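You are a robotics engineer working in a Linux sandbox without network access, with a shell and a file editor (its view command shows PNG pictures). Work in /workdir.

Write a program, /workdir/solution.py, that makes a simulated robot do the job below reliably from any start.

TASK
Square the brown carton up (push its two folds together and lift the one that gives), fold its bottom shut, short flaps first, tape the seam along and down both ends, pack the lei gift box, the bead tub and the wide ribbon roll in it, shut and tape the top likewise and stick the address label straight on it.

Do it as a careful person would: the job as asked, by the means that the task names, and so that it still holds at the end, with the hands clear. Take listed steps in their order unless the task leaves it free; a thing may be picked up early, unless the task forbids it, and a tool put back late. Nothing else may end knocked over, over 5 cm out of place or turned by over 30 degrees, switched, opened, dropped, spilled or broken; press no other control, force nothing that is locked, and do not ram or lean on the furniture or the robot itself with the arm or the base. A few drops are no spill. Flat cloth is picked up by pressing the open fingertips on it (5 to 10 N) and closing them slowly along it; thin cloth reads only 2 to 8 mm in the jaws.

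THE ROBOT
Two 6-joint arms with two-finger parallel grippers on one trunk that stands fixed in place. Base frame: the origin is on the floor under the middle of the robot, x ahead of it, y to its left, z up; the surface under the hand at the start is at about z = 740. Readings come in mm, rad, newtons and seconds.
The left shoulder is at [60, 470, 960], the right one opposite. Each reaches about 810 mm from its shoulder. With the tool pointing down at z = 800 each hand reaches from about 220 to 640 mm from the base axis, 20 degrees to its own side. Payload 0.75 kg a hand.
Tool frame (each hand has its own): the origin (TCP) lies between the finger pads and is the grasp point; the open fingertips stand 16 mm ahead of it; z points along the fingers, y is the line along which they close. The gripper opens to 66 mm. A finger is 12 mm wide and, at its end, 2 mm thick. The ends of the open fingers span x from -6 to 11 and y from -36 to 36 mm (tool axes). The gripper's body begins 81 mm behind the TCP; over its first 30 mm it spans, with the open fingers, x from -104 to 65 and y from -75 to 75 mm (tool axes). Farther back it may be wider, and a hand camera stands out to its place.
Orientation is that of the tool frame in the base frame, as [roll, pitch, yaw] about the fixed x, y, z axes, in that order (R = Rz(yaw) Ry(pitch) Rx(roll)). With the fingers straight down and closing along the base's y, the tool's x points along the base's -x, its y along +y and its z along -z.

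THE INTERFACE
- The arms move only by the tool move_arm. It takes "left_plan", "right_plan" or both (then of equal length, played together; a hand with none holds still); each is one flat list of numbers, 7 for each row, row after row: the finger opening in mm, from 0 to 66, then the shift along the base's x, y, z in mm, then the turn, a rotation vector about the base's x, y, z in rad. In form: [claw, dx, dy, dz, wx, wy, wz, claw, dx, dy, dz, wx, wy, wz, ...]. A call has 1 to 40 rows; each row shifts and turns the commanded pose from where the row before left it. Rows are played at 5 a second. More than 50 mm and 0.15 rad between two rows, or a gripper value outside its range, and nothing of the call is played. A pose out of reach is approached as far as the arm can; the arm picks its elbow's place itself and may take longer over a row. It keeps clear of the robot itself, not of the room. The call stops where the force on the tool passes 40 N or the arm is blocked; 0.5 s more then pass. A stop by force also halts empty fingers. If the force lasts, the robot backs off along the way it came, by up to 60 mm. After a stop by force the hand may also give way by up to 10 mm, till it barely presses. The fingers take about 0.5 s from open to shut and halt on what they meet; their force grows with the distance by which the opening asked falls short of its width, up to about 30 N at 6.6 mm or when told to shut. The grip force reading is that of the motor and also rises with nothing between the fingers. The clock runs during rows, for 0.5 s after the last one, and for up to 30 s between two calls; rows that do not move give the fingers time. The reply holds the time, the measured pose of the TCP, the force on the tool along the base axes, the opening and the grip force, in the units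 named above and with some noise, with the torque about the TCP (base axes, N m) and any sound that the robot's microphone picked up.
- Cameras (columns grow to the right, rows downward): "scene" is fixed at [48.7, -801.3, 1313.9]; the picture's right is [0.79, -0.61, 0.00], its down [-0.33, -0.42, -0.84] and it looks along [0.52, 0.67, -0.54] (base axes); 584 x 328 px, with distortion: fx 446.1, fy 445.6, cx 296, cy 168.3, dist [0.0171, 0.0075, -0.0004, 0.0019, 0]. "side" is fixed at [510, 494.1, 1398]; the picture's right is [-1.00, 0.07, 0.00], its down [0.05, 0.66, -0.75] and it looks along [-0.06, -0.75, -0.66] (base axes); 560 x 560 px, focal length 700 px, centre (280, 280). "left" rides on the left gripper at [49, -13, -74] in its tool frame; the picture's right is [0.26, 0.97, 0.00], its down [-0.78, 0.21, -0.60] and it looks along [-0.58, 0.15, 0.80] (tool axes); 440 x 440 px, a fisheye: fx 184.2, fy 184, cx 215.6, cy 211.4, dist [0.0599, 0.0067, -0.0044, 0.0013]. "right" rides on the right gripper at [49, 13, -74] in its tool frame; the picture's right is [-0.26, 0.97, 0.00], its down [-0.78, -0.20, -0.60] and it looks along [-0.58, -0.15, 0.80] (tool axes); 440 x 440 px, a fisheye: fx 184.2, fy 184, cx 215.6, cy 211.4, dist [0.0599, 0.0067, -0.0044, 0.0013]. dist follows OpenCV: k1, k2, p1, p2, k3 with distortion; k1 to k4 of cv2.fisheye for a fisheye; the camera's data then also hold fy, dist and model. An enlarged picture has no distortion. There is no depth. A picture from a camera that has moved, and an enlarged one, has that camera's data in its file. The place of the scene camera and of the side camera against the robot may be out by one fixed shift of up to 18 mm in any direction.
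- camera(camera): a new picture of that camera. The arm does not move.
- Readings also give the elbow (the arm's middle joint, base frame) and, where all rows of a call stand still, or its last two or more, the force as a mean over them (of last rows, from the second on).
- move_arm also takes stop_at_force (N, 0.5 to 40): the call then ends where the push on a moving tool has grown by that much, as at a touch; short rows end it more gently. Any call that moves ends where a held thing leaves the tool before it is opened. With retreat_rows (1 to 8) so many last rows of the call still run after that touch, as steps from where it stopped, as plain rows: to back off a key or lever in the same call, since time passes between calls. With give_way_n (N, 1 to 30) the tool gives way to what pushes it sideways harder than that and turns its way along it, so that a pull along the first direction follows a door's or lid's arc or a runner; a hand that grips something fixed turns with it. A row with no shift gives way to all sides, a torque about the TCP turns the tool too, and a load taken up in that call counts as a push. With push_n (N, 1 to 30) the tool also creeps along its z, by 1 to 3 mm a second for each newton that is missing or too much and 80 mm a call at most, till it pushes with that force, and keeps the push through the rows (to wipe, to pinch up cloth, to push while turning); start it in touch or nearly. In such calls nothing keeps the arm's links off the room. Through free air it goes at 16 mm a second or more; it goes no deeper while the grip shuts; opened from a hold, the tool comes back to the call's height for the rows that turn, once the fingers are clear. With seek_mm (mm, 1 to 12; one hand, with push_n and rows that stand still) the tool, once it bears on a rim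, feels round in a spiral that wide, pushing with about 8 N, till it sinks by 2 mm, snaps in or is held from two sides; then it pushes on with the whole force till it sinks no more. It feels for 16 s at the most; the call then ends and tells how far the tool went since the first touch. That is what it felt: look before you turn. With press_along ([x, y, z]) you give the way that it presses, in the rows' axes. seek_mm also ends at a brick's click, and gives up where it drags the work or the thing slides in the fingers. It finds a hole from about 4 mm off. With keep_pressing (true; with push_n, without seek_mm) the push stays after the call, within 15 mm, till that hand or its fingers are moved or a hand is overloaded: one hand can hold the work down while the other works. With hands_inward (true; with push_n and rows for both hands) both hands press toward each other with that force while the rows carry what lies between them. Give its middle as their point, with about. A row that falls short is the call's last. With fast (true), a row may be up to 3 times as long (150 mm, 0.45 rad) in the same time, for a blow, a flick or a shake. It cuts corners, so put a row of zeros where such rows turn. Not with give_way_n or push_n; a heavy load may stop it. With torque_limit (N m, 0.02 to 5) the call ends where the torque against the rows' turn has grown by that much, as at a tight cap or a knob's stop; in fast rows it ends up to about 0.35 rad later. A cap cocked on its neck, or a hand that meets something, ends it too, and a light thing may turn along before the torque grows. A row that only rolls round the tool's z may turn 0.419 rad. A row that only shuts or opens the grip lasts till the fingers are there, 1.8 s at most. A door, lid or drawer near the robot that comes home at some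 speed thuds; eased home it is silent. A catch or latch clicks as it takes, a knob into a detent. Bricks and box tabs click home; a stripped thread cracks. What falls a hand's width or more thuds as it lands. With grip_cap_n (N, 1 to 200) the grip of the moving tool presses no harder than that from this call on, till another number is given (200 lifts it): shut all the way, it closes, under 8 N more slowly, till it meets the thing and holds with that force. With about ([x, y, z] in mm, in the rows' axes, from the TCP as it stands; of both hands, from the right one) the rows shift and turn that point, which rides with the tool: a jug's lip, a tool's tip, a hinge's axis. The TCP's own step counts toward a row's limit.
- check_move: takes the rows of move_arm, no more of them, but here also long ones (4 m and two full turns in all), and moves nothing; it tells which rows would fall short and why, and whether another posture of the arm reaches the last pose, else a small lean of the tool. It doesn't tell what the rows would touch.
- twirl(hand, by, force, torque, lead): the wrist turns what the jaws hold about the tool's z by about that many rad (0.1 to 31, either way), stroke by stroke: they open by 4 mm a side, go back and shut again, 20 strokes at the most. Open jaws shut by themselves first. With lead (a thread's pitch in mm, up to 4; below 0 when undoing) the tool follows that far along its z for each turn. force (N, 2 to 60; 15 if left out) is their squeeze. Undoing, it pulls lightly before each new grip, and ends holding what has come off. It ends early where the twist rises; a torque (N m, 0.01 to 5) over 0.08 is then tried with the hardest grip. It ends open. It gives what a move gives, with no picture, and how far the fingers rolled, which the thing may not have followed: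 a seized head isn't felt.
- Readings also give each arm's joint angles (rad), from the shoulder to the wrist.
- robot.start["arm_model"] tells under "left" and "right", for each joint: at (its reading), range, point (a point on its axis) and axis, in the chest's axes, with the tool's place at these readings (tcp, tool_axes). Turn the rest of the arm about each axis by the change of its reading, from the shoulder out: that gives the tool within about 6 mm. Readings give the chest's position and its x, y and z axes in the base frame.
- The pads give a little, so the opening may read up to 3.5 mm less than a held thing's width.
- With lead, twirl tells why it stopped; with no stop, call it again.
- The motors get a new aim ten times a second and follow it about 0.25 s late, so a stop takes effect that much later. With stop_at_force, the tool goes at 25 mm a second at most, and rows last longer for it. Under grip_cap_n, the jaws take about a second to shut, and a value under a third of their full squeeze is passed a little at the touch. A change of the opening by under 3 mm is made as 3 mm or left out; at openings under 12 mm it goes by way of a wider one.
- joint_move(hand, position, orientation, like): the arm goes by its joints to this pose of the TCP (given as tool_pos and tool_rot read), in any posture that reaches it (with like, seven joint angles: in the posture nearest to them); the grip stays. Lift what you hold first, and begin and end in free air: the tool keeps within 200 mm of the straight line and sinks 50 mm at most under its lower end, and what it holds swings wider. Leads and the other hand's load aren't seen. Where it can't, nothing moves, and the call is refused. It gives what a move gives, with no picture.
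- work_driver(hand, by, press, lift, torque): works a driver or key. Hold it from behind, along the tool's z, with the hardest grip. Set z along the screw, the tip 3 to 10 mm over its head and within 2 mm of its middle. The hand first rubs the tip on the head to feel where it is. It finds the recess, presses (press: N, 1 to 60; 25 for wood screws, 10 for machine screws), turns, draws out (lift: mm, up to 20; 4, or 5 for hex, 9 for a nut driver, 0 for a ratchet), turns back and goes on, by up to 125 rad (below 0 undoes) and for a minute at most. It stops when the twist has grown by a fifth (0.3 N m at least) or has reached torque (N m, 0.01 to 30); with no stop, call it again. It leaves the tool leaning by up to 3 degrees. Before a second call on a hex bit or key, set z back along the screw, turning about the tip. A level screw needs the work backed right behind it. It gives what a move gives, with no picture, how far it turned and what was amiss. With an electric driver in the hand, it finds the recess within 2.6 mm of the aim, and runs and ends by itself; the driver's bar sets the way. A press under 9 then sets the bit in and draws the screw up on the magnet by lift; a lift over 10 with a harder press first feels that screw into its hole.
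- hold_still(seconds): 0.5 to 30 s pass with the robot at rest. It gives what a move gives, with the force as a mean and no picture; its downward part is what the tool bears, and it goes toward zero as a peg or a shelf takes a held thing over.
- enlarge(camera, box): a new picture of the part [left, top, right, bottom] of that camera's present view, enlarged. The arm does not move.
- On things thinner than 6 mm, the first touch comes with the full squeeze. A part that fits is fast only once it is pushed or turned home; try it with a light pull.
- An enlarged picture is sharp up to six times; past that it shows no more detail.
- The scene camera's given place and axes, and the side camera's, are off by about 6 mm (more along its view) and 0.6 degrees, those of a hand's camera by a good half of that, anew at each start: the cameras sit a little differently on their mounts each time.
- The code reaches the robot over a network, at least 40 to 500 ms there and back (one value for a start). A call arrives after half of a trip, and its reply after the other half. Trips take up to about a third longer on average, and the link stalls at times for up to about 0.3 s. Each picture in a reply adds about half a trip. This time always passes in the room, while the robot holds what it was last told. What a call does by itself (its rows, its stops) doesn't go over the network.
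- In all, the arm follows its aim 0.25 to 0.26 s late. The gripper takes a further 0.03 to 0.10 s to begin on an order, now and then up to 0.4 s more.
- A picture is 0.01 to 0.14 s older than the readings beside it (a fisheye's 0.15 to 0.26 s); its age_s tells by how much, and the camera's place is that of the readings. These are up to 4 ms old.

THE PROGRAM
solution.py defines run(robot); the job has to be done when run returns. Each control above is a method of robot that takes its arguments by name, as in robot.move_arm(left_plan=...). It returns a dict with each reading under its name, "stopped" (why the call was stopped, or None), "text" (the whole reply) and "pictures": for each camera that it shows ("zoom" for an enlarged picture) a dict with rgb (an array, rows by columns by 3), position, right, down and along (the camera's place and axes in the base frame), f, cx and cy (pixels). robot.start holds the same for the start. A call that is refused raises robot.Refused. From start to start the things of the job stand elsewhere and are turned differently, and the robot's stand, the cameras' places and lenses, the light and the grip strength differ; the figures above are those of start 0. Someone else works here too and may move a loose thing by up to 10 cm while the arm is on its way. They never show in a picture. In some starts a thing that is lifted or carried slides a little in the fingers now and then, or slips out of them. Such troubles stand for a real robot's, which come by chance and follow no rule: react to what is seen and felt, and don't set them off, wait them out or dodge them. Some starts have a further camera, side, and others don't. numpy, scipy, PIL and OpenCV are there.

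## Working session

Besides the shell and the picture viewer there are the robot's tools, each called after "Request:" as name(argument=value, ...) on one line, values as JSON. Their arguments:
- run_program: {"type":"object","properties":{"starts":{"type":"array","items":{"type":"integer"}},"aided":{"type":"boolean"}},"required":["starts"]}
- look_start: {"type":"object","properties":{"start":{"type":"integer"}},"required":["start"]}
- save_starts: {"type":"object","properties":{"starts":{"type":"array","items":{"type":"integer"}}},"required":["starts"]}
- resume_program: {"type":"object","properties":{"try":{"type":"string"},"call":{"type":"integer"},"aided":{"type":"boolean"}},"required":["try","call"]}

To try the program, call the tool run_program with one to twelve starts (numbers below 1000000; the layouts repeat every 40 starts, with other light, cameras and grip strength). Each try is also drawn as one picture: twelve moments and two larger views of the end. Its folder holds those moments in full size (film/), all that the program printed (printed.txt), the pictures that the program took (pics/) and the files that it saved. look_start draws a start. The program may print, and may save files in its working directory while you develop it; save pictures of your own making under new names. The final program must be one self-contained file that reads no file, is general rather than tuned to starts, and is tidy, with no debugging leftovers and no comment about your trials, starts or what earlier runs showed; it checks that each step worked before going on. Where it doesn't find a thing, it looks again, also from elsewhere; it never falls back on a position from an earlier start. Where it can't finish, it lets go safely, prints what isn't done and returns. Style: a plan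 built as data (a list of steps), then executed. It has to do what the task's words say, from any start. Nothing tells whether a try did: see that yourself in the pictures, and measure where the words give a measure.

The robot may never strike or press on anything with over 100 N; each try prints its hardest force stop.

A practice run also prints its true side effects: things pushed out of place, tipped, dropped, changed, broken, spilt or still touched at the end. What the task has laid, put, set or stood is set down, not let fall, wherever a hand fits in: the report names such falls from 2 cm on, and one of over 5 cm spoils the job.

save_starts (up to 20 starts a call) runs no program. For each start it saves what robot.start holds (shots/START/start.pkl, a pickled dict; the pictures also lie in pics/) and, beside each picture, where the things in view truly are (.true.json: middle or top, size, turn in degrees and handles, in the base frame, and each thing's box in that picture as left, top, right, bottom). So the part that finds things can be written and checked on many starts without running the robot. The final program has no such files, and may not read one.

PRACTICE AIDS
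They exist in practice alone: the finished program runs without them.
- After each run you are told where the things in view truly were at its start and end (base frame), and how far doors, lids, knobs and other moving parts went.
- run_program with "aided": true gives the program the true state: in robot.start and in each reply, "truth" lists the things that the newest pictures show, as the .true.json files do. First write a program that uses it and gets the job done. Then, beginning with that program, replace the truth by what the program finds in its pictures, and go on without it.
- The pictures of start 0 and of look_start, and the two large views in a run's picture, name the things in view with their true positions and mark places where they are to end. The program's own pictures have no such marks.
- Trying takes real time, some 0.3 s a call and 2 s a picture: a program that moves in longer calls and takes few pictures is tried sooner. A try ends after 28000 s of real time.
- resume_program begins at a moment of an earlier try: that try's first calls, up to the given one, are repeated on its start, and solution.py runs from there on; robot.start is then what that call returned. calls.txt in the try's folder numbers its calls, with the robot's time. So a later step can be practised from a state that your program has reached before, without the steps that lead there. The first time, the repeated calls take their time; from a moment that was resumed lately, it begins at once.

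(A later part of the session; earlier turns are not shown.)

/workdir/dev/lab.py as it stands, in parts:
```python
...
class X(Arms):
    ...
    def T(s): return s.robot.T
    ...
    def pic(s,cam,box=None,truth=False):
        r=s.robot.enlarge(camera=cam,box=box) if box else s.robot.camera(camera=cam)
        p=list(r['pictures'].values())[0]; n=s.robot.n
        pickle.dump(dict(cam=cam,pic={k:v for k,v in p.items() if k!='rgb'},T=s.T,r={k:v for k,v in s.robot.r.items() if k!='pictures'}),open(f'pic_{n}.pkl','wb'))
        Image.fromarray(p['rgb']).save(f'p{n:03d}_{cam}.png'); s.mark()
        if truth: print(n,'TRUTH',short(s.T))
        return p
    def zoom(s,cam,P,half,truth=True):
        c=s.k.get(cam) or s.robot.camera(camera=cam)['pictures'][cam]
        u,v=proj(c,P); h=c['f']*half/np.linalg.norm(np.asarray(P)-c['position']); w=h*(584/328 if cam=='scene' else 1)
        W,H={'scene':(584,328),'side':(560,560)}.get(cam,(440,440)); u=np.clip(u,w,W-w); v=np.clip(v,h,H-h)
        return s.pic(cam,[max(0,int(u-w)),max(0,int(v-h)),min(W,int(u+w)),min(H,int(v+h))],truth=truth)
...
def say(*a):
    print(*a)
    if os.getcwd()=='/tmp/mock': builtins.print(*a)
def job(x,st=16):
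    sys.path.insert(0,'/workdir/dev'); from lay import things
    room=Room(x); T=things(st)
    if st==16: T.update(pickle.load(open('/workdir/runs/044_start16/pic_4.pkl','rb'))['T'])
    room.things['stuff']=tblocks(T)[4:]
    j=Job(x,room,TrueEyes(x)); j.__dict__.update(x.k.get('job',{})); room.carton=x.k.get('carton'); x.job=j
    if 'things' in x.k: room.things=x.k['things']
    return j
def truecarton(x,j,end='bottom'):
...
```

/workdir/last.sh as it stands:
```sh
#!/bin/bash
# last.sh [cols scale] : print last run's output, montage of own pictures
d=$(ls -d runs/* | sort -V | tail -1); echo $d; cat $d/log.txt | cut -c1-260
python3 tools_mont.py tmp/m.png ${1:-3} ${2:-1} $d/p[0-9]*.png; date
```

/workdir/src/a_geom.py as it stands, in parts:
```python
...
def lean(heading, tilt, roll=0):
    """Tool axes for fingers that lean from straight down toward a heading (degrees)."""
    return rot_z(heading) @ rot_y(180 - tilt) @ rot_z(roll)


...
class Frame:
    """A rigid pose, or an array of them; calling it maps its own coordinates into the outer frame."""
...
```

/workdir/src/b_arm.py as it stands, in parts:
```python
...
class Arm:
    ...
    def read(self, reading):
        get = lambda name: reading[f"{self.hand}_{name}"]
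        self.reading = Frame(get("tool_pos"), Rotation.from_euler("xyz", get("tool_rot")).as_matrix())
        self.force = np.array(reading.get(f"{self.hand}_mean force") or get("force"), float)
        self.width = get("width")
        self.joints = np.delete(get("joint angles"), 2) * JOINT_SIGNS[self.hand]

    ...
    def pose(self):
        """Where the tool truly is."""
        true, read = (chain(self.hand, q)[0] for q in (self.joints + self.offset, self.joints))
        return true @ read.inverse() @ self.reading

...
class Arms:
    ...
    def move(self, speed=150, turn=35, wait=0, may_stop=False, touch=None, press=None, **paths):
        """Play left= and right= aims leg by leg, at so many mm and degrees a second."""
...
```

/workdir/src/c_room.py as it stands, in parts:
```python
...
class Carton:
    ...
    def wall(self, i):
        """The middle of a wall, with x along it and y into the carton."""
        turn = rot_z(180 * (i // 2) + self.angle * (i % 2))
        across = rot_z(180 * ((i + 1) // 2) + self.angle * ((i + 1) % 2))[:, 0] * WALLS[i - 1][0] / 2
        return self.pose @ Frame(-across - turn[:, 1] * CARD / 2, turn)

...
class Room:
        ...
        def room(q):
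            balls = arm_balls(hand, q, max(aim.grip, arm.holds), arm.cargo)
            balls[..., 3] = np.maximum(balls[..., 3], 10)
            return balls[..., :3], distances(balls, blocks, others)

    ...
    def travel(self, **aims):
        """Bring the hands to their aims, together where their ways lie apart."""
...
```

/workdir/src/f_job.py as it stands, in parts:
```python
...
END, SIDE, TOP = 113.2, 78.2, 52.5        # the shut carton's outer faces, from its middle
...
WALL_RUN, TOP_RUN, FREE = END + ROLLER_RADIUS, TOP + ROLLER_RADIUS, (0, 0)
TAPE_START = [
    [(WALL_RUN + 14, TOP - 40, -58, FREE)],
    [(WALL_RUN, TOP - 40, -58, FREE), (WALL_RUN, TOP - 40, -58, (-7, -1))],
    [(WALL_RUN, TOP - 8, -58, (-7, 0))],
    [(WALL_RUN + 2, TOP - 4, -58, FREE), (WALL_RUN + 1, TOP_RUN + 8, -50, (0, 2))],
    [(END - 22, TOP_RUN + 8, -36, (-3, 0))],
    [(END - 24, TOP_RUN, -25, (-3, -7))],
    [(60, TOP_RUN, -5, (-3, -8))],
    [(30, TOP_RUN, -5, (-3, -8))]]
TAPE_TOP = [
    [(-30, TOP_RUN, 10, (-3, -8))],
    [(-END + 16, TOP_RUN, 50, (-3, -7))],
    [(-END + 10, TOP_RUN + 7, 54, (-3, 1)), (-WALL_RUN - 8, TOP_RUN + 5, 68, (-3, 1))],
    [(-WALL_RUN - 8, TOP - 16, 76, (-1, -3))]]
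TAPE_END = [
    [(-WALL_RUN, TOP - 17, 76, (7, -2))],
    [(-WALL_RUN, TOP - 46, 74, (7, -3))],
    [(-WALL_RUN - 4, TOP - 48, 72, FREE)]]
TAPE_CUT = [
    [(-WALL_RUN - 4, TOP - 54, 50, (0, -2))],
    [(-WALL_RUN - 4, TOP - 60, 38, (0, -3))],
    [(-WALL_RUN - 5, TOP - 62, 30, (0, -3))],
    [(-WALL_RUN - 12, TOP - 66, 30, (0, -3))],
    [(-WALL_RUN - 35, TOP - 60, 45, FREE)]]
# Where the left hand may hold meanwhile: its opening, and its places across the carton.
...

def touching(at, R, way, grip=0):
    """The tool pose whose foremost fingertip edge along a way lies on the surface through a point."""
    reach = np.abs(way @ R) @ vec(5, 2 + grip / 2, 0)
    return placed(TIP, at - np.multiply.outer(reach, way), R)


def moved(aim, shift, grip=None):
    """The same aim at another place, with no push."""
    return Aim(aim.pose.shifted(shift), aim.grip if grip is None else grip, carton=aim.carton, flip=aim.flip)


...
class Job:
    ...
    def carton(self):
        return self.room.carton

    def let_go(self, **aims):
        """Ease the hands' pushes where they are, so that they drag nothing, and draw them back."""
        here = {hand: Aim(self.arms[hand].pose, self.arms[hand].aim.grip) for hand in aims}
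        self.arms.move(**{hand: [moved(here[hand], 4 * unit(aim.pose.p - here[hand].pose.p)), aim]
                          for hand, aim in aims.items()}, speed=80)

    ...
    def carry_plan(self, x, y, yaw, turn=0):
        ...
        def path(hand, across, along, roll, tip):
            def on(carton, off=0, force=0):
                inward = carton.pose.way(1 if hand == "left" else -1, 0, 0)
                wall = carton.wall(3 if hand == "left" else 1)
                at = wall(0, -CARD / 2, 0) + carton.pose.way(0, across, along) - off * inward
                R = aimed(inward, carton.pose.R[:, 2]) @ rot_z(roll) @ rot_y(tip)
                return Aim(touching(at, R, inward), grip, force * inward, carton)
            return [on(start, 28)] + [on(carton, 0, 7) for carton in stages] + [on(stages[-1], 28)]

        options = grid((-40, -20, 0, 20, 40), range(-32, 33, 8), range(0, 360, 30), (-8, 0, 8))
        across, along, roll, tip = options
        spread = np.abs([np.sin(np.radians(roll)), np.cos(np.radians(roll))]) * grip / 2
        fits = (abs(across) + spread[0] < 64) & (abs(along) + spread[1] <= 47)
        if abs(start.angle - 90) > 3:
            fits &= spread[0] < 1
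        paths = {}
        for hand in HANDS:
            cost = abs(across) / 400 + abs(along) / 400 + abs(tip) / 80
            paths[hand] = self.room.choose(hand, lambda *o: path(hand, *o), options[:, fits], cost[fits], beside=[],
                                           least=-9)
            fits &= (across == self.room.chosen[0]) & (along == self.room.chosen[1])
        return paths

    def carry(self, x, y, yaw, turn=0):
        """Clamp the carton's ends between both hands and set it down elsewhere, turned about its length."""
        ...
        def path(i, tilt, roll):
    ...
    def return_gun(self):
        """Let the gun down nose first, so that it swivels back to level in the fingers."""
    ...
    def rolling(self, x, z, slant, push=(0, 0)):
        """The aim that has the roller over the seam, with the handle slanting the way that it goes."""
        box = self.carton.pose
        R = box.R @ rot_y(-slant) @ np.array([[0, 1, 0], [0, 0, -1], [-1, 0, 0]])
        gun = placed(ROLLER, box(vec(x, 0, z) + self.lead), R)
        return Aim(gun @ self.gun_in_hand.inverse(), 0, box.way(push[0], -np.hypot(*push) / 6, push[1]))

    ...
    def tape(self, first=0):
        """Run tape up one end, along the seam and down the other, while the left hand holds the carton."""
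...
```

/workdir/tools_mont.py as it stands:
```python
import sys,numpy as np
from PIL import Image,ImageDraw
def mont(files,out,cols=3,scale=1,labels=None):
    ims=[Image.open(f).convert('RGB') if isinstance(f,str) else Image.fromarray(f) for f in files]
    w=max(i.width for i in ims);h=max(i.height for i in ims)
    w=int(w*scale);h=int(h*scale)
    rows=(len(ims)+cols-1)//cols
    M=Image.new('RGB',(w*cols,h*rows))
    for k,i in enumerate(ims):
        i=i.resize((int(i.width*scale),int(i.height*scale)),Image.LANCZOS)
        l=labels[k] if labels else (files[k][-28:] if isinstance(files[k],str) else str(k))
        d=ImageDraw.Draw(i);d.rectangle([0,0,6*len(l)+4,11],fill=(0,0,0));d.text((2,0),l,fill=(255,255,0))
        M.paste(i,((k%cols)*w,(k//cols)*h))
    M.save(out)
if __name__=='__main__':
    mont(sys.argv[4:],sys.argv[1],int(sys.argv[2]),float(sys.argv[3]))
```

View /workdir/tmp/m.png

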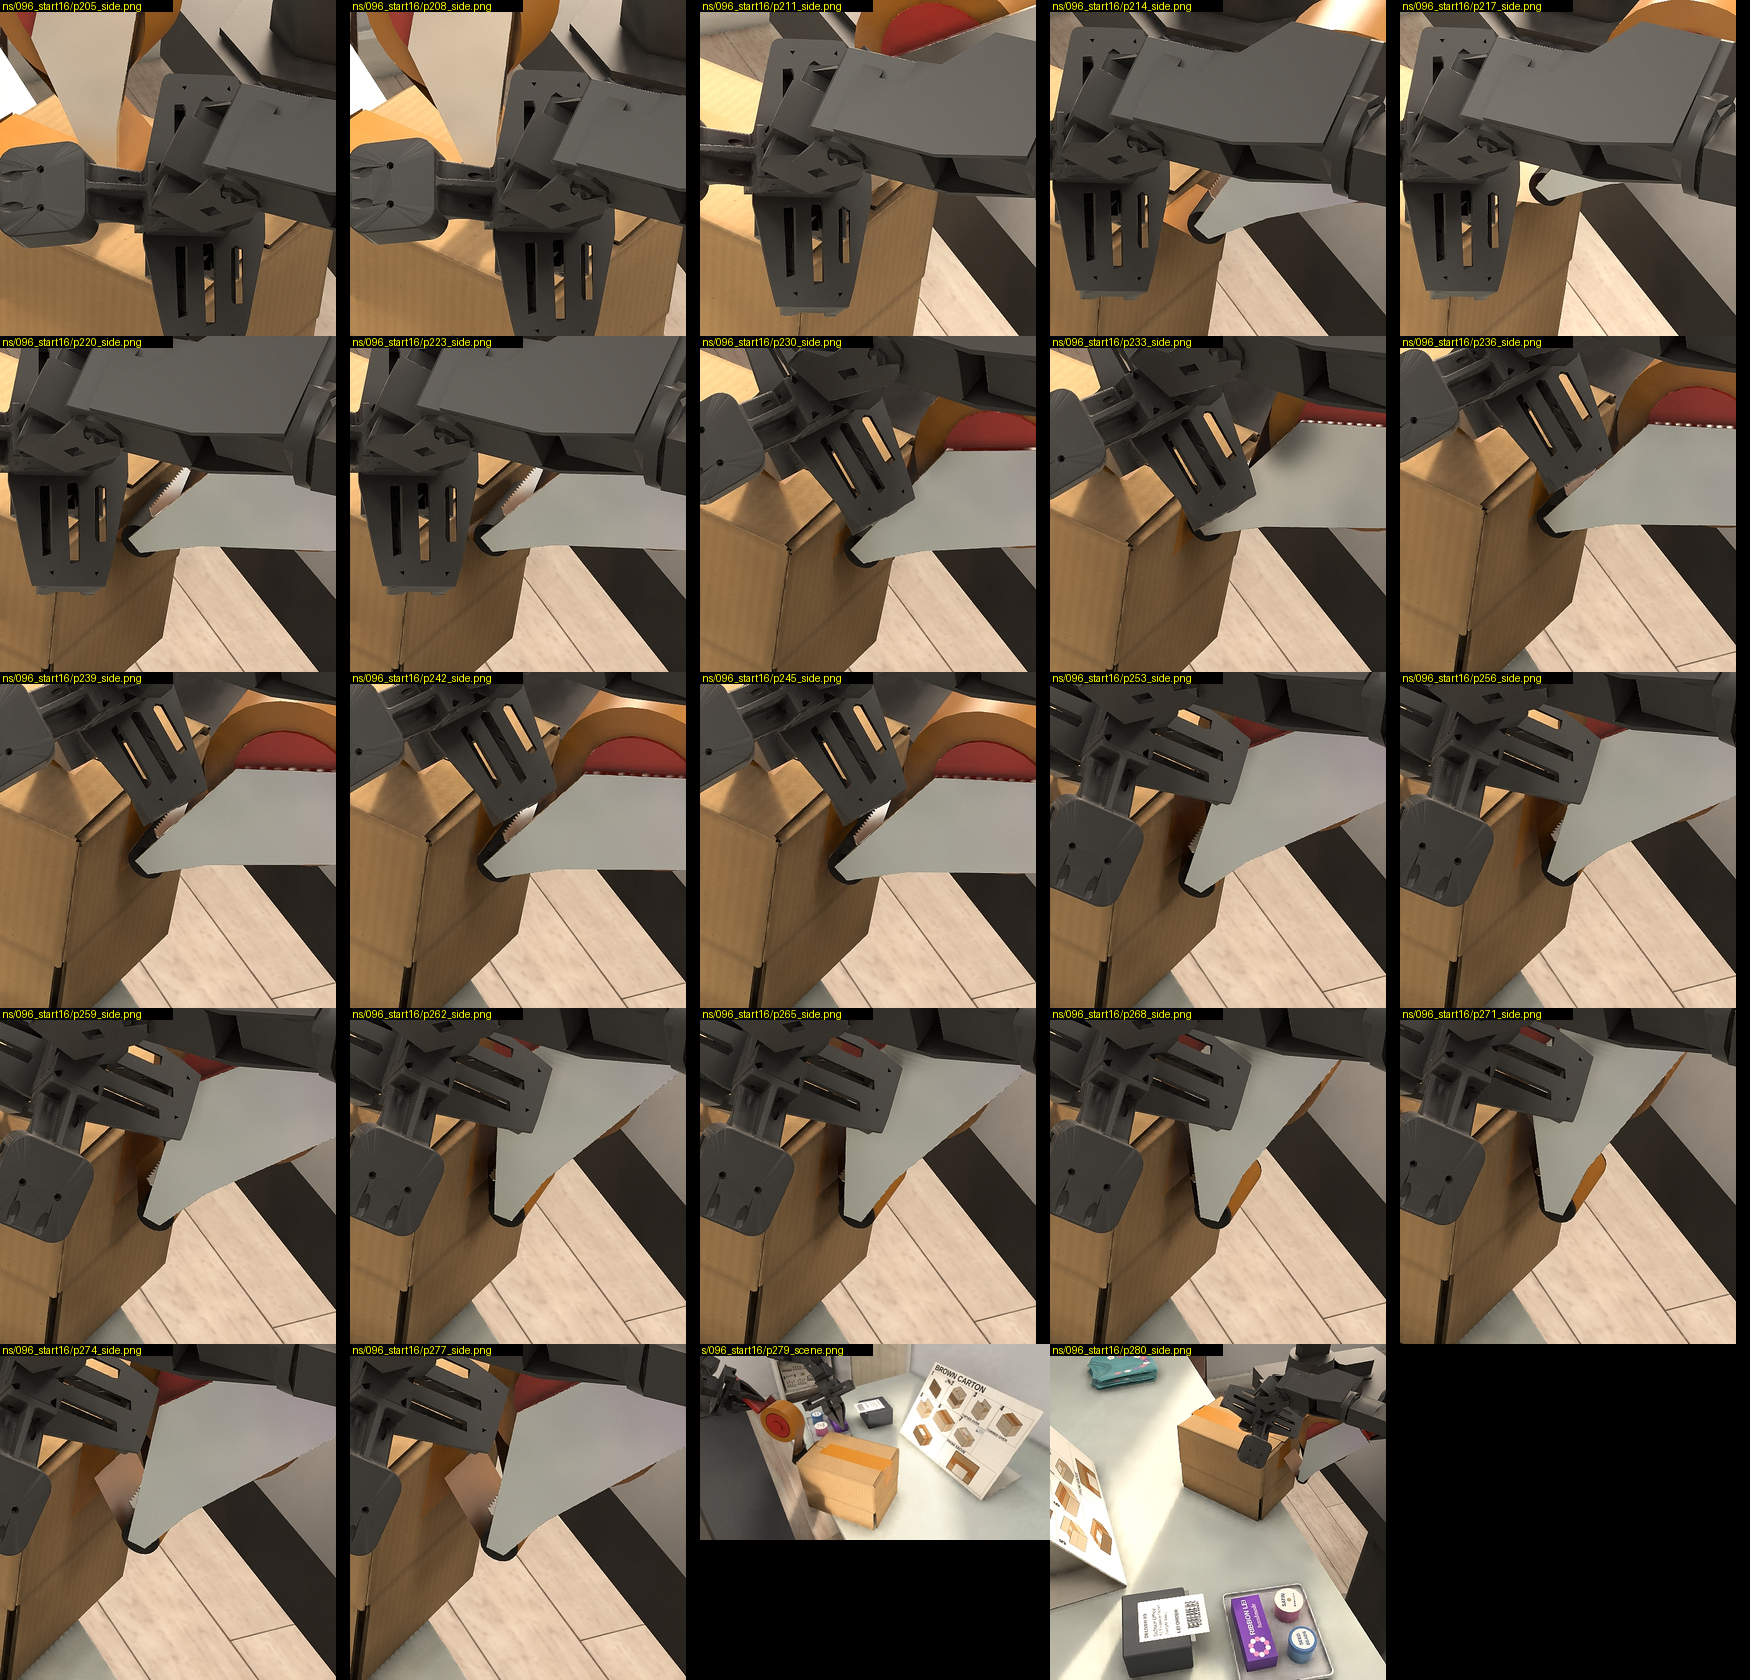

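```bash
cd /workdir; cat > solution.py <<'E'
import sys; sys.path.insert(0,'/workdir/dev')
from lab import *
@guarded
def run(robot):
    x=X(robot,('096_start16',280)); L=x['left']; R=x['right']; x.quiet=True
    j=job(x); B=j.carton.pose
    j.room.travel(left=Aim(Frame((330,330,1000),lean(0,10)),60))
    x.zoom('side',B(-125,0,20),80)
    x.move(right=j.rolling(-190,60,60),speed=50)
    x.zoom('side',B(-125,0,20),80)
    j.return_gun()
    x.pic('right'); say(x.T.get('red tape gun'),j.gun_home.p,j.gun_home.yaw)
    x.zoom('side',B(-25,0,20),150); x.zoom('scene',B(25,0,20),100)
E
python3 dev/mock.py 16 | grep -v miss
```

```text
{'name': 'red tape gun', 'centre': [234.0, -18.0, 996.0], 'size': [307.0, 125.0, 58.0], 'yaw': -52.0, 'tilt': 88, 'foot_top_z': [842.0, 1150.0], 'handles': [[185.0, 43.0, 1050.0]]} [ 496. -617.  769.] -2.0
mock ok
```

Request:
resume_program(try="096_start16", call=280, aided=true)

```text
start 16: the program ran to its end; ended at 572 s after 12 calls; force stops 0; side effects: none; picture: runs/097_start16/film.png
truly, at the start (base frame, mm): brown carton middle [479.0, -87.0, 742.0], turned -92.0 degrees; lei gift box middle [495.0, 193.0, 763.0], turned -97.0 degrees; brown carton inside top [434.0, -86.0, 818.0], turned -92.0 degrees; bead tub middle [427.0, 246.0, 767.0], turned -99.0 degrees; wide ribbon roll middle [414.0, 165.0, 764.0], turned -109.0 degrees; address label middle [626.0, 151.0, 815.0], turned -99.0 degrees; order tray middle [455.0, 199.0, 746.0], turned -99.0 degrees; brown carton front bottom flap middle [390.0, -84.0, 742.0], turned to 0.0 degrees (shut 90.0, open 0.0); brown carton back bottom flap middle [386.0, -234.0, 751.0], turned to 0.0 degrees (shut 90.0, open 0.0); brown carton left bottom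 flap middle [395.0, -49.0, 748.0], turned to 0.0 degrees (shut 90.0, open 0.0); brown carton right bottom flap middle [388.0, -269.0, 744.0], turned to -0.0 degrees (shut 90.0, open 0.0); brown carton back wall middle [474.0, -237.0, 751.0], turned to 178.0 degrees (shut 90.0, open 0.0); brown carton left wall middle [480.0, -52.0, 748.0], turned to 2.0 degrees (shut 90.0, open 0.0); brown carton right wall middle [473.0, -272.0, 744.0], turned to 2.0 degrees (shut 90.0, open 0.0); label feeder middle [651.0, 146.0, 777.0], turned -99.0 degrees; brown carton left top flap middle [565.0, -54.0, 748.0], turned to 0.0 degrees (shut 90.0, open 0.0)
truly, at the end (base frame, mm): brown carton middle [310.0, -246.0, 866.0], turned -54.0 degrees; lei gift box middle [495.0, 193.0, 763.0], turned -97.0 degrees; brown carton inside top [372.0, -201.0, 911.0], turned -54.0 degrees; bead tub middle [427.0, 246.0, 767.0], turned -99.0 degrees; wide ribbon roll middle [414.0, 165.0, 764.0], turned -109.0 degrees; address label middle [626.0, 151.0, 815.0], turned -99.0 degrees; red tape gun middle [484.0, -616.0, 769.0], turned -1.0 degrees; folded teal t-shirt middle [540.0, -875.0, 771.0], turned -89.0 degrees; folded teal t-shirt middle [550.0, -871.0, 750.0], turned -91.0 degrees; order tray middle [455.0, 199.0, 746.0], turned -99.0 degrees; brown carton right wall middle [440.0, -294.0, 866.0], turned to 87.6 degrees (shut 90.0, open 0.0); brown carton right top flap middle [440.0, -294.0, 782.0], turned to -0.1 degrees (shut 90.0, open 0.0); brown carton right bottom flap middle [419.0, -262.0, 911.0], turned to 93.0 degrees (shut 90.0, open 0.0); brown carton front top flap middle [310.0, -247.0, 778.0], turned to -0.2 degrees (shut 90.0, open 0.0); brown carton front bottom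 flap middle [341.0, -224.0, 917.0], turned to 90.2 degrees (shut 90.0, open 0.0); label feeder middle [651.0, 146.0, 777.0], turned -99.0 degrees
truly, parts that move: brown carton front bottom flap turns from 90 (shut) to 0 (open) degrees: 0 at the start, 0 to 90.3 on the way, 90.2 at the end; brown carton back bottom flap turns from 90 (shut) to 0 (open) degrees: 0 at the start, 0 to 90.4 on the way, 90.4 at the end; brown carton left bottom flap turns from 90 (shut) to 0 (open) degrees: 0 at the start, 0 to 91 on the way, 90.8 at the end; brown carton right bottom flap turns from 90 (shut) to 0 (open) degrees: -0 at the start, -0 to 93 on the way, 93 at the end; brown carton back wall turns from 90 (shut) to 0 (open) degrees: 178 at the start, 92.4 to 178 on the way, 92.4 at the end; brown carton left wall turns from 90 (shut) to 0 (open) degrees: 2 at the start, 2 to 87.6 on the way, 87.6 at the end; brown carton right wall turns from 90 (shut) to 0 (open) degrees: 2 at the start, 2 to 87.6 on the way, 87.6 at the end; brown carton left top flap turns from 90 (shut) to 0 (open) degrees: 0 at the start, 0 to 0 on the way, -0 at the end
```

```bash
cd /workdir; ./last.sh 3 0.9
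```

```text
runs/097_start16
282 TRUTH Bb=90.4 Bf=90.2 Bl=90.8 Br=93 wl=87.6 carton[310, -246, 866] y-54 t90
284 TRUTH Bb=90.4 Bf=90.2 Bl=90.8 wl=87.6 carton[310, -246, 866] y-54 t90
{'name': 'red tape gun', 'centre': [484.0, -616.0, 769.0], 'size': [307.0, 125.0, 58.0], 'yaw': -1.0, 'tilt': 0, 'foot_top_z': [740.0, 798.0], 'handles': [[391.0, -633.0, 769.0]]} [ 496. -617.  769.] -2.0
291 TRUTH Bf=90.2 Br=93 wr=87.6 carton[310, -246, 866] y-54 t90
292 TRUTH Bf=90.2 Br=93 wr=87.6 carton[310, -246, 866] y-54 t90
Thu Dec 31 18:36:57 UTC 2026
```

View /workdir/tmp/m.png

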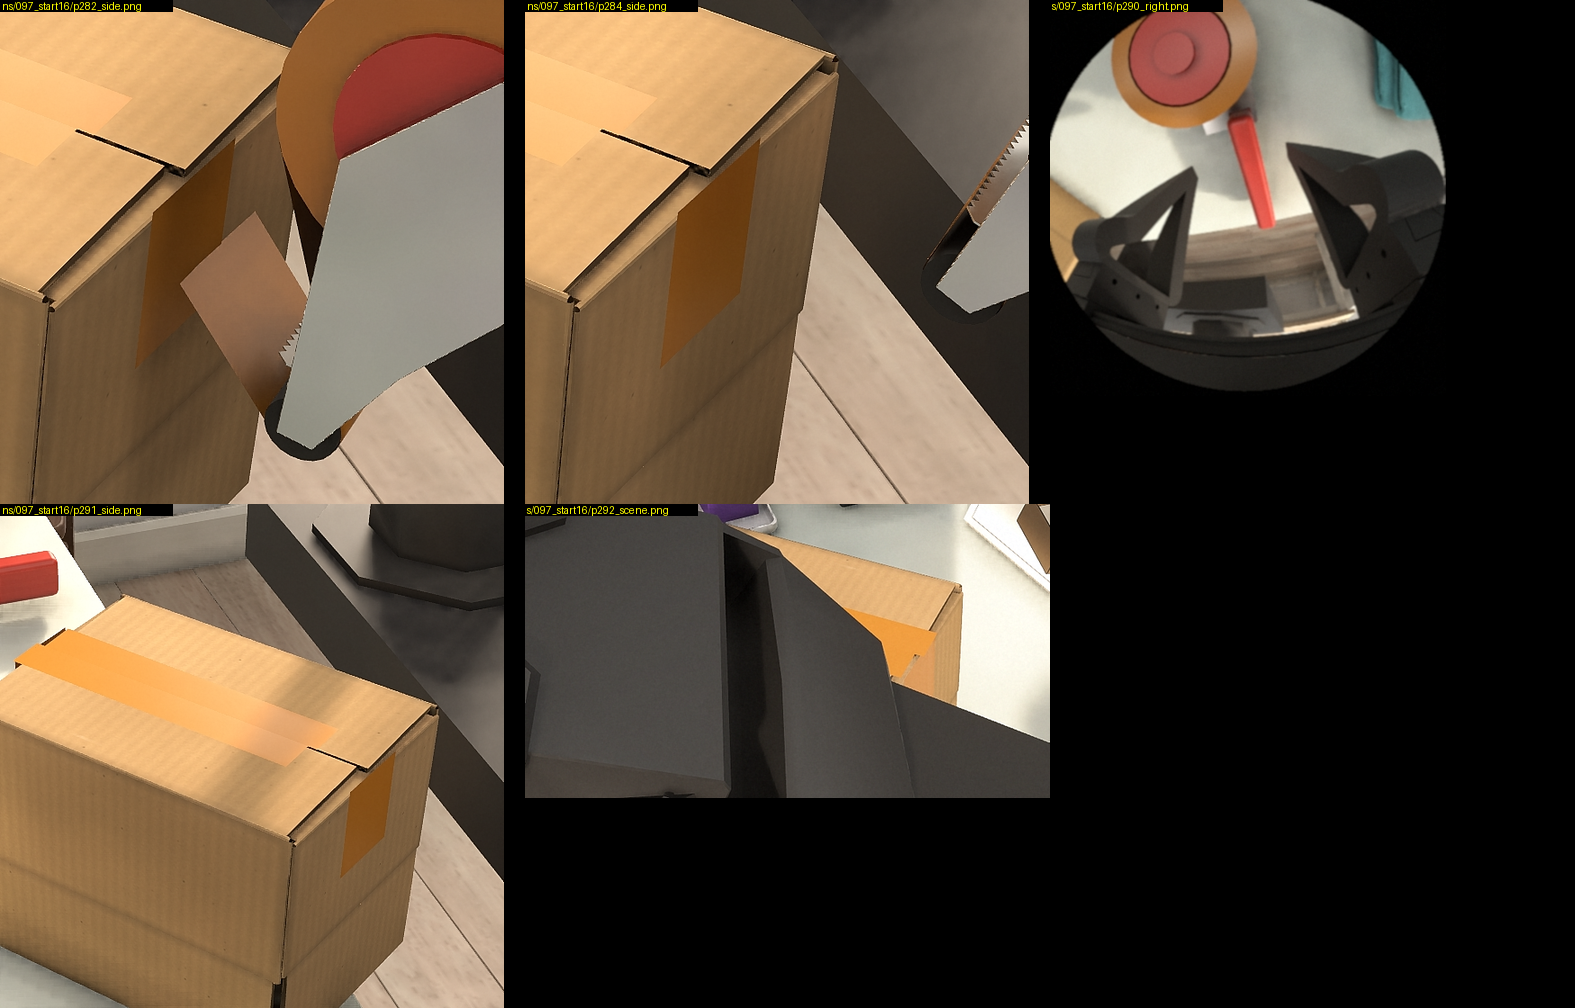

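```bash
cd /workdir; python3 - <<'E'
from PIL import Image
a=Image.open('runs/095_start16/p191_scene.png').crop((150,80,450,300)).resize((750,550),Image.LANCZOS)
b=Image.open('runs/095_start16/p194_scene.png').crop((150,80,450,300)).resize((750,550),Image.LANCZOS)
c=Image.open('runs/095_start16/p188_scene.png').crop((150,80,450,300)).resize((750,550),Image.LANCZOS)
d=Image.open('runs/095_start16/p208_scene.png').crop((150,80,450,300)).resize((750,550),Image.LANCZOS)
m=Image.new('RGB',(1500,1100)); m.paste(c,(0,0)); m.paste(a,(750,0)); m.paste(b,(0,550)); m.paste(d,(750,550)); m.save('tmp/m.png')
E
```

```text
(no output)
```

View /workdir/tmp/m.png

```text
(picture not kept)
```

```bash
cd /workdir; for r in 063 065 066 067 077; do echo == $r; ls runs/${r}_start16 | tr '\n' ' ' | cut -c1-300; echo; cut -c1-170 runs/${r}_start16/log.txt | tail -14; done
```

```text
== 063
calls.txt film film.png log.txt p138_scene.png p140_scene.png p142_scene.png p144_scene.png p146_scene.png p148_scene.png p150_scene.png p152_scene.png p154_scene.png pic_138.pkl pic_140.pkl pic_142.pkl pic_144.pkl pic_146.pkl pic_148.pkl pic_150.pkl pic_152.pkl pic_154.pkl pics printed.txt solution

left_joint angles: [0.752, 0.773, 0.0, 0.93, 0.688, 1.122, -1.208]
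left_elbow: [243.8, 298.0, 1133.0]
right_tool_pos: [420.3, -150.4, 1180.1]
right_tool_rot: [2.859, -0.923, 0.005]
right_force: [-2.9, -3.9, -6.6]
right_mean force: [-2.23, -4.09, -6.78]
right_torque: [0.15, -0.08, 0.05]
right_width: 21.6
right_finger_force: 33.0
right_joint angles: [1.066, 0.258, 0.0, 1.107, -0.935, 1.562, -2.039]
right_elbow: [125.0, -352.3, 1235.0]
right joints allow a turn about the tool's z of: [5.061, -0.873]
chest position: [-0.1, -0.0, 960.0]
chest axes: [[1.0, 0.0, 0.0002], [0.0, 1.0, 0.0], [-0.0002, 0.0, 1.0]]
== 065
calls.txt film film.png log.txt p170_scene.png p171_left.png p173_scene.png p174_left.png p176_scene.png p177_left.png p179_scene.png p180_left.png p182_scene.png p183_left.png p184_side.png pic_170.pkl pic_171.pkl pic_173.pkl pic_174.pkl pic_176.pkl pic_177.pkl pic_179.pkl pic_180.pkl pic_182.pkl p

168 R [-114.7   -9.2   55.7] [-1.9 -5.  -5.3] [0.1, -0.07, 0.04]
171 R [-167.1   -5.6   70.8] [-3.3 -6.4 -6.3] [0.07, -0.13, 0.03]
174 R [-158.1   -3.3   38.2] [-3.3 -7.4 -6.6] [0.15, -0.06, 0.06]
177 R [-160.3   -2.9   19.4] [ 4.   8.3 -2.4] [0.09, 0.05, -0.02]
180 R [-163.8   -2.4   12.6] [4.3 9.1 0.1] [0.12, -0.05, -0.04]
183 R [-140.5    0.7    1.1] [ 3.9  8.1 -1. ] [0.12, -0.17, 0.03]
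184 TRUTH Bb=90.3 Bf=90.3 Bl=90 Br=90 wl=89.5 carton[329, -154, 866] y-102 t90
== 066
calls.txt film film.png log.txt p186_side.png p187_scene.png pic_186.pkl pic_187.pkl pics printed.txt solution.py st_186.pkl st_187.pkl track.pkl 

t_joint angles: [0.562, 0.99, 0.0, 1.361, 1.778, 1.171, -2.363]
left_elbow: [299.8, 319.0, 1075.0]
right_tool_pos: [439.3, -53.2, 1154.9]
right_tool_rot: [3.123, -0.937, -0.204]
right_force: [0.9, 2.5, -5.2]
right_mean force: [2.16, 4.14, -4.17]
right_torque: [0.08, -0.13, 0.06]
right_width: 21.6
right_finger_force: 33.0
right_joint angles: [1.114, 0.625, 0.0, 0.588, -0.904, 1.606, -2.005]
right_elbow: [158.9, -269.1, 1168.1]
right joints allow a turn about the tool's z of: [5.061, -1.047]
chest position: [0.2, -0.0, 960.0]
chest axes: [[1.0, 0.0, -0.0001], [0.0, 1.0, 0.0], [0.0001, 0.0, 1.0]]
== 067
calls.txt film film.png log.txt p169_left.png p171_left.png p173_left.png p175_left.png p177_left.png p179_side.png p180_scene.png pic_169.pkl pic_171.pkl pic_173.pkl pic_175.pkl pic_177.pkl pic_179.pkl pic_180.pkl pics printed.txt solution.py st_169.pkl st_171.pkl st_173.pkl st_175.pkl st_177.pkl s

168 R [-100.7    5.7   67. ] [-2.1 -5.3  1.9] [0.23, -0.07, 0.04]
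169 TRUTH Bb=90.3 Bf=90.3 Bl=90 wl=89.5 carton[339, -111, 866] y-101 t90
170 R [-143.1    1.1   51.5] [-3.2 -7.9 -7.1] [0.15, -0.03, 0.08]
171 TRUTH Bb=90.3 Bf=90.3 Bl=90 wl=89.5 carton[339, -111, 866] y-101 t90
172 R [-140.2   -0.1   25.6] [ 1.   2.1 -2.7] [0.07, -0.02, -0.03]
173 TRUTH Bb=90.3 Bf=90.3 Bl=90 wl=89.5 carton[339, -111, 866] y-101 t90
174 R [-143.7    1.7   22.2] [4.  9.2 0.7] [0.22, -0.07, 0.0]
175 TRUTH Bb=90.3 Bf=90.3 Bl=90 wl=89.5 carton[339, -112, 866] y-101 t90
176 R [-148.7    2.6   21. ] [3.7 8.4 3.9] [0.34, -0.11, -0.04]
177 TRUTH Bb=90.3 Bf=90.3 Bl=90 wl=89.5 carton[339, -112, 866] y-101 t90
178 R [-130.6   -1.8   84.5] [ 0.5  0.5 -3. ] [0.05, 0.03, -0.06]
179 TRUTH Bb=90.3 Bf=90.3 Bl=90 wl=89.5 carton[337, -119, 866] y-101 t90
180 TRUTH Bb=90.3 Bf=90.3 Bl=90 wl=89.5 carton[337, -119, 866] y-101 t90
== 077
calls.txt film film.png log.txt p226_scene.png p228_scene.png p230_scene.png p232_scene.png p234_scene.png p236_scene.png p238_scene.png p240_scene.png pic_226.pkl pic_228.pkl pic_230.pkl pic_232.pkl pic_234.pkl pic_236.pkl pic_238.pkl pic_240.pkl pics printed.txt solution.py st_226.pkl st_228.pkl s

225 [20.  64.5 40. ] miss [-4.1  6.2  3.1] Tz -36 [-1.4 -3.5  0.9]
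227 [10.  69.5 55. ] miss [0.5 1.9 4.5] Tz 13 [-0.9 -4.5 -3.7]
229 [ 0.  69.5 72. ] miss [-15.8   0.1 -12.5] Tz 11 [ 1.3 -8.6  4.4]
231 [-25.   72.5  72. ] miss [9.8 1.4 5.6] Tz 12 [ 0.3 -4.1 -3. ]
233 [-30.   89.5   0. ] miss [ 9.4 -8.5  6.3] Tz 6 [ 0.5  1.3 -5.5]
235 [-35.   99.5 -60. ] miss [-1.2 -4.3 -7.7] Tz -4 [-4.2  0.6 -2.5]
237 [-45.   99.5 -80. ] miss [-26.9 -19.6 -36.6] Tz 84 [11.4 -3.2 15.9]
239 [-55.  124.5 -30. ] miss [17.  15.7 35.1] Tz -8 [ 0.5 -0.6 -6.2]
```

```bash
cd /workdir; python3 - <<'E'
s=open('src/f_job.py').read()
old=s[s.index("TAPE_START = ["):s.index("def touching")]
new='''TAPE_START = [
    [(WALL_RUN + 14, TOP - 40, -58, FREE)],
    [(WALL_RUN, TOP - 40, -58, FREE), (WALL_RUN, TOP - 40, -58, (-7, -1))],
    [(WALL_RUN, TOP - 8, -58, (-7, 0))],
    [(WALL_RUN + 2, TOP - 4, -58, FREE), (WALL_RUN + 1, TOP_RUN + 8, -50, (0, 1))],
    [(END - 22, TOP_RUN + 8, -30, (-1, 0))],
    [(END - 22, TOP_RUN, -20, (-1, -8))],
    [(60, TOP_RUN, -5, (-3, -9))],
    [(30, TOP_RUN, 0, (-3, -9))]]
TAPE_TOP = [
    [(-30, TOP_RUN, 5, (-4, -9))],
    [(-70, TOP_RUN, 10, (-4, -9))],
    [(-END + 10, TOP_RUN, 12, (-4, -8))],
    [(-END + 6, TOP_RUN + 6, 20, (-2, 1)), (-WALL_RUN - 8, TOP_RUN + 3, 64, (-2, 1))],
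    [(-WALL_RUN - 8, TOP - 14, 76, (0, -1))]]
TAPE_END = [
    [(-WALL_RUN, TOP - 14, 76, (6, 0))],
    [(-WALL_RUN, TOP - 50, 74, (6, -3))],
    [(-WALL_RUN - 4, TOP - 50, 72, FREE), (-WALL_RUN - 75, TOP - 20, 55, FREE)]]
# Where the left hand may hold meanwhile: its opening, and its places across the carton.
TAPE_RUN = [(66, 0, TAPE_START), (0, (52, 58), TAPE_TOP), (0, (0, 15, 30), TAPE_END)]


'''
s=s.replace(old,new)
open('src/f_job.py','w').write(s)
E
cat > solution.py <<'E'
import sys; sys.path.insert(0,'/workdir/dev')
from lab import *
@guarded
def run(robot):
    x=X(robot,('095_start16',197)); L=x['left']; R=x['right']; x.quiet=True
    j=job(x)
    def note(_,leg=None,miss=None):
        B=j.carton.pose
        if -110<leg[0]<-50: x.zoom('scene',B(leg[0],0,leg[1]),70,False)
        say(x.robot.n,np.array(leg[:3]),'miss',miss,'Tz %.0f'%(R.pose.R[:,2]@x.robot.r['right_torque']*100),x.k.get('H'))
    Job.note=note
    j.let_go(left=moved(L.aim,65*UP))
    j.tape(1); B=j.carton.pose
    j.room.travel(left=Aim(Frame((330,330,1000),lean(0,10)),60))
    j.return_gun(); x.zoom('side',B(-25,0,20),150); truecarton(x,j)
    for turn in (180,-180): j.carry_plan(B.p[0],B.p[1],-55,turn)
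    j.carry(B.p[0],B.p[1],-55,180); x.zoom('side',B(-25,0,20),200); x.pic('scene')
E
python3 dev/mock.py 16 | grep -v miss
```

```text
choose press_top left [-75.  58. -45.  40. 220.] 1 [29.6 39.6 22.9 11.8] 0.7s
choose press_top left [-45.  15. -30.  40. 260.] 1 [19.6 30.9 18.  10.1] 0.2s
choose carry_plan left [-20.  16.  90.   8.] None [145.7  37.5   6.8 -39.2] 1.7sTraceback (most recent call last):
  File "/workdir/dev/mock.py", line 49, in <module>
    runpy.run_path('/workdir/solution.py')['run'](Mock()); print('mock ok')
    ~~~~~~~~~~~~~~~~~~~~~~~~~~~~~~~~~~~~~~~~~~~~~^^^^^^^^
  File "/workdir/dev/lab.py", line 72, in run
    try: f(robot)
         ~^^^^^^^
  File "/workdir/solution.py", line 16, in run
    for turn in (180,-180): j.carry_plan(B.p[0],B.p[1],-55,turn)
                            ~~~~~~~~~~~~^^^^^^^^^^^^^^^^^^^^^^^^
  File "/workdir/src/f_job.py", line 96, in carry_plan
    paths[hand] = self.room.choose(hand, lambda *o: path(hand, *o), options[:, fits], cost[fits], beside=[],
                  ~~~~~~~~~~~~~~~~^^^^^^^^^^^^^^^^^^^^^^^^^^^^^^^^^^^^^^^^^^^^^^^^^^^^^^^^^^^^^^^^^^^^^^^^^^
                                   least=-9)
                                   ^^^^^^^^^
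  File "/workdir/dev/lab.py", line 104, in choose
    try: o=_choose(self,hand,path,options,*a,**k); return o
           ~~~~~~~^^^^^^^^^^^^^^^^^^^^^^^^^^^^^^^
  File "/workdir/src/c_room.py", line 191, in choose
    raise Trouble(f"the {hand} arm has no room for a move")
b_arm.Trouble: the left arm has no room for a move
```

```bash
cd /workdir; python3 - <<'E'
s=open('solution.py').read()
s=s.replace("""    for turn in (180,-180): j.carry_plan(B.p[0],B.p[1],-55,turn)
    j.carry(B.p[0],B.p[1],-55,180); x.zoom('side',B(-25,0,20),200); x.pic('scene')
""","""    for _ in range(2): j.carry(B.p[0],B.p[1],-55,-90); x.zoom('side',B(-25,0,0),200); say(j.carton.wall(0).p)
    x.pic('scene')
""")
open('solution.py','w').write(s)
E
python3 dev/mock.py 16 | grep -v miss
```

```text
choose press_top left [-75.  58. -45.  40. 220.] 1 [29.6 39.6 22.9 11.8] 0.7s
choose press_top left [-45.  15. -30.  40. 260.] 1 [19.6 30.9 18.  10.1] 0.2s
choose carry_plan left [-20.  32. 300.   8.] -1 [152.4  23.2  19.1  -2. ] 0.9s
choose carry_plan right [-20.  32. 300.  -8.] 1 [66.7 90.8 -0.3 18.2] 0.0s
[ 372.3 -204.2  894.8]
choose carry_plan left [-40. -16.   0.   8.] None [165.   28.9  11.6 -17.6] 1.0sTraceback (most recent call last):
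  File "/workdir/dev/mock.py", line 49, in <module>
    runpy.run_path('/workdir/solution.py')['run'](Mock()); print('mock ok')
    ~~~~~~~~~~~~~~~~~~~~~~~~~~~~~~~~~~~~~~~~~~~~~^^^^^^^^
  File "/workdir/dev/lab.py", line 72, in run
    try: f(robot)
         ~^^^^^^^
  File "/workdir/solution.py", line 16, in run
    for _ in range(2): j.carry(B.p[0],B.p[1],-55,-90); x.zoom('side',B(-25,0,0),200); say(j.carton.wall(0).p)
                       ~~~~~~~^^^^^^^^^^^^^^^^^^^^^^^
  File "/workdir/src/f_job.py", line 103, in carry
    paths = self.carry_plan(x, y, yaw, turn)
  File "/workdir/src/f_job.py", line 96, in carry_plan
    paths[hand] = self.room.choose(hand, lambda *o: path(hand, *o), options[:, fits], cost[fits], beside=[],
                  ~~~~~~~~~~~~~~~~^^^^^^^^^^^^^^^^^^^^^^^^^^^^^^^^^^^^^^^^^^^^^^^^^^^^^^^^^^^^^^^^^^^^^^^^^^
                                   least=-9)
                                   ^^^^^^^^^
  File "/workdir/dev/lab.py", line 104, in choose
    try: o=_choose(self,hand,path,options,*a,**k); return o
           ~~~~~~~^^^^^^^^^^^^^^^^^^^^^^^^^^^^^^^
  File "/workdir/src/c_room.py", line 191, in choose
    raise Trouble(f"the {hand} arm has no room for a move")
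b_arm.Trouble: the left arm has no room for a move
```

```bash
cd /workdir; python3 - <<'E'
s=open('src/f_job.py').read()
s=s.replace("range(0, 360, 30), (-8, 0, 8))","range(0, 360, 30), range(-24, 25, 12))").replace("abs(tip) / 80","abs(tip) / 120")
open('src/f_job.py','w').write(s)
E
python3 dev/mock.py 16 | grep -v miss; sed -i 's/-55,-90)/-55,90)/' solution.py;  python3 dev/mock.py 16 | grep -v miss
```

```text
choose press_top left [-75.  58. -45.  40. 220.] 1 [29.6 39.6 22.9 11.8] 0.8s
choose press_top left [-45.  15. -30.  40. 260.] 1 [19.6 30.9 18.  10.1] 0.2s
choose carry_plan left [-20.  32. 300.  12.] -1 [147.9  17.2  20.3  12. ] 0.5s
choose carry_plan right [-20.  32. 120.   0.] 1 [45.6 98.9 -1.1 17.9] 0.1s
[ 372.3 -204.2  894.8]
choose carry_plan left [-40. -16.  30.  24.] -1 [138.6   4.2  18.    2.3] 1.1s
choose carry_plan right [-40. -16. 210. -24.] 1 [106.3  73.9  -0.9  -2.5] 0.1s
[ 435.1 -160.3  792.1]
mock ok
choose press_top left [-75.  58. -45.  40. 220.] 1 [29.6 39.6 22.9 11.8] 0.8s
choose press_top left [-45.  15. -30.  40. 260.] 1 [19.6 30.9 18.  10.1] 0.2s
choose carry_plan left [ 40.   8. 180.  12.] -1 [167.6  19.8  21.    8.3] 0.7s
choose carry_plan right [ 40.   8.  30. -12.] 1 [63.3 90.   1.9 11.3] 0.1s
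[ 372.3 -204.2  741.6]
choose carry_plan left [ 20. -32.  90.  24.] -1 [152.2   7.3  15.6  -1.8] 1.2s
choose carry_plan right [ 20. -32. 120.   0.] 1 [42.5 96.8 -2.   7.8] 0.1s
[ 435.1 -160.3  792.1]
mock ok
```

```bash
cd /workdir; sed -i 's/for _ in range(2): j.carry(B.p\[0\],B.p\[1\],-55,90)/for yw in (-75,-62): j.carry(B.p[0],B.p[1],yw,90)/' solution.py;  python3 dev/mock.py 16 | grep -v miss
```

```text
choose press_top left [-75.  58. -45.  40. 220.] 1 [29.6 39.6 22.9 11.8] 0.8s
choose press_top left [-45.  15. -30.  40. 260.] 1 [19.6 30.9 18.  10.1] 0.2s
choose carry_plan left [ 20.  32. 240.   0.] -1 [169.7  33.   16.3  10.5] 0.3s
choose carry_plan right [ 20.  32.  90. -24.] 1 [62.5 70.9 13.3 12.5] 0.1s
[ 372.3 -204.2  741.6]
choose carry_plan left [ 20. -32.  90.  24.] -1 [97.2  6.9  7.9  6.3] 0.5s
choose carry_plan right [ 20. -32.  90.  12.] 1 [102.9  82.5   8.3  10.9] 0.1s
[ 440.  -168.3  792.1]
mock ok
```

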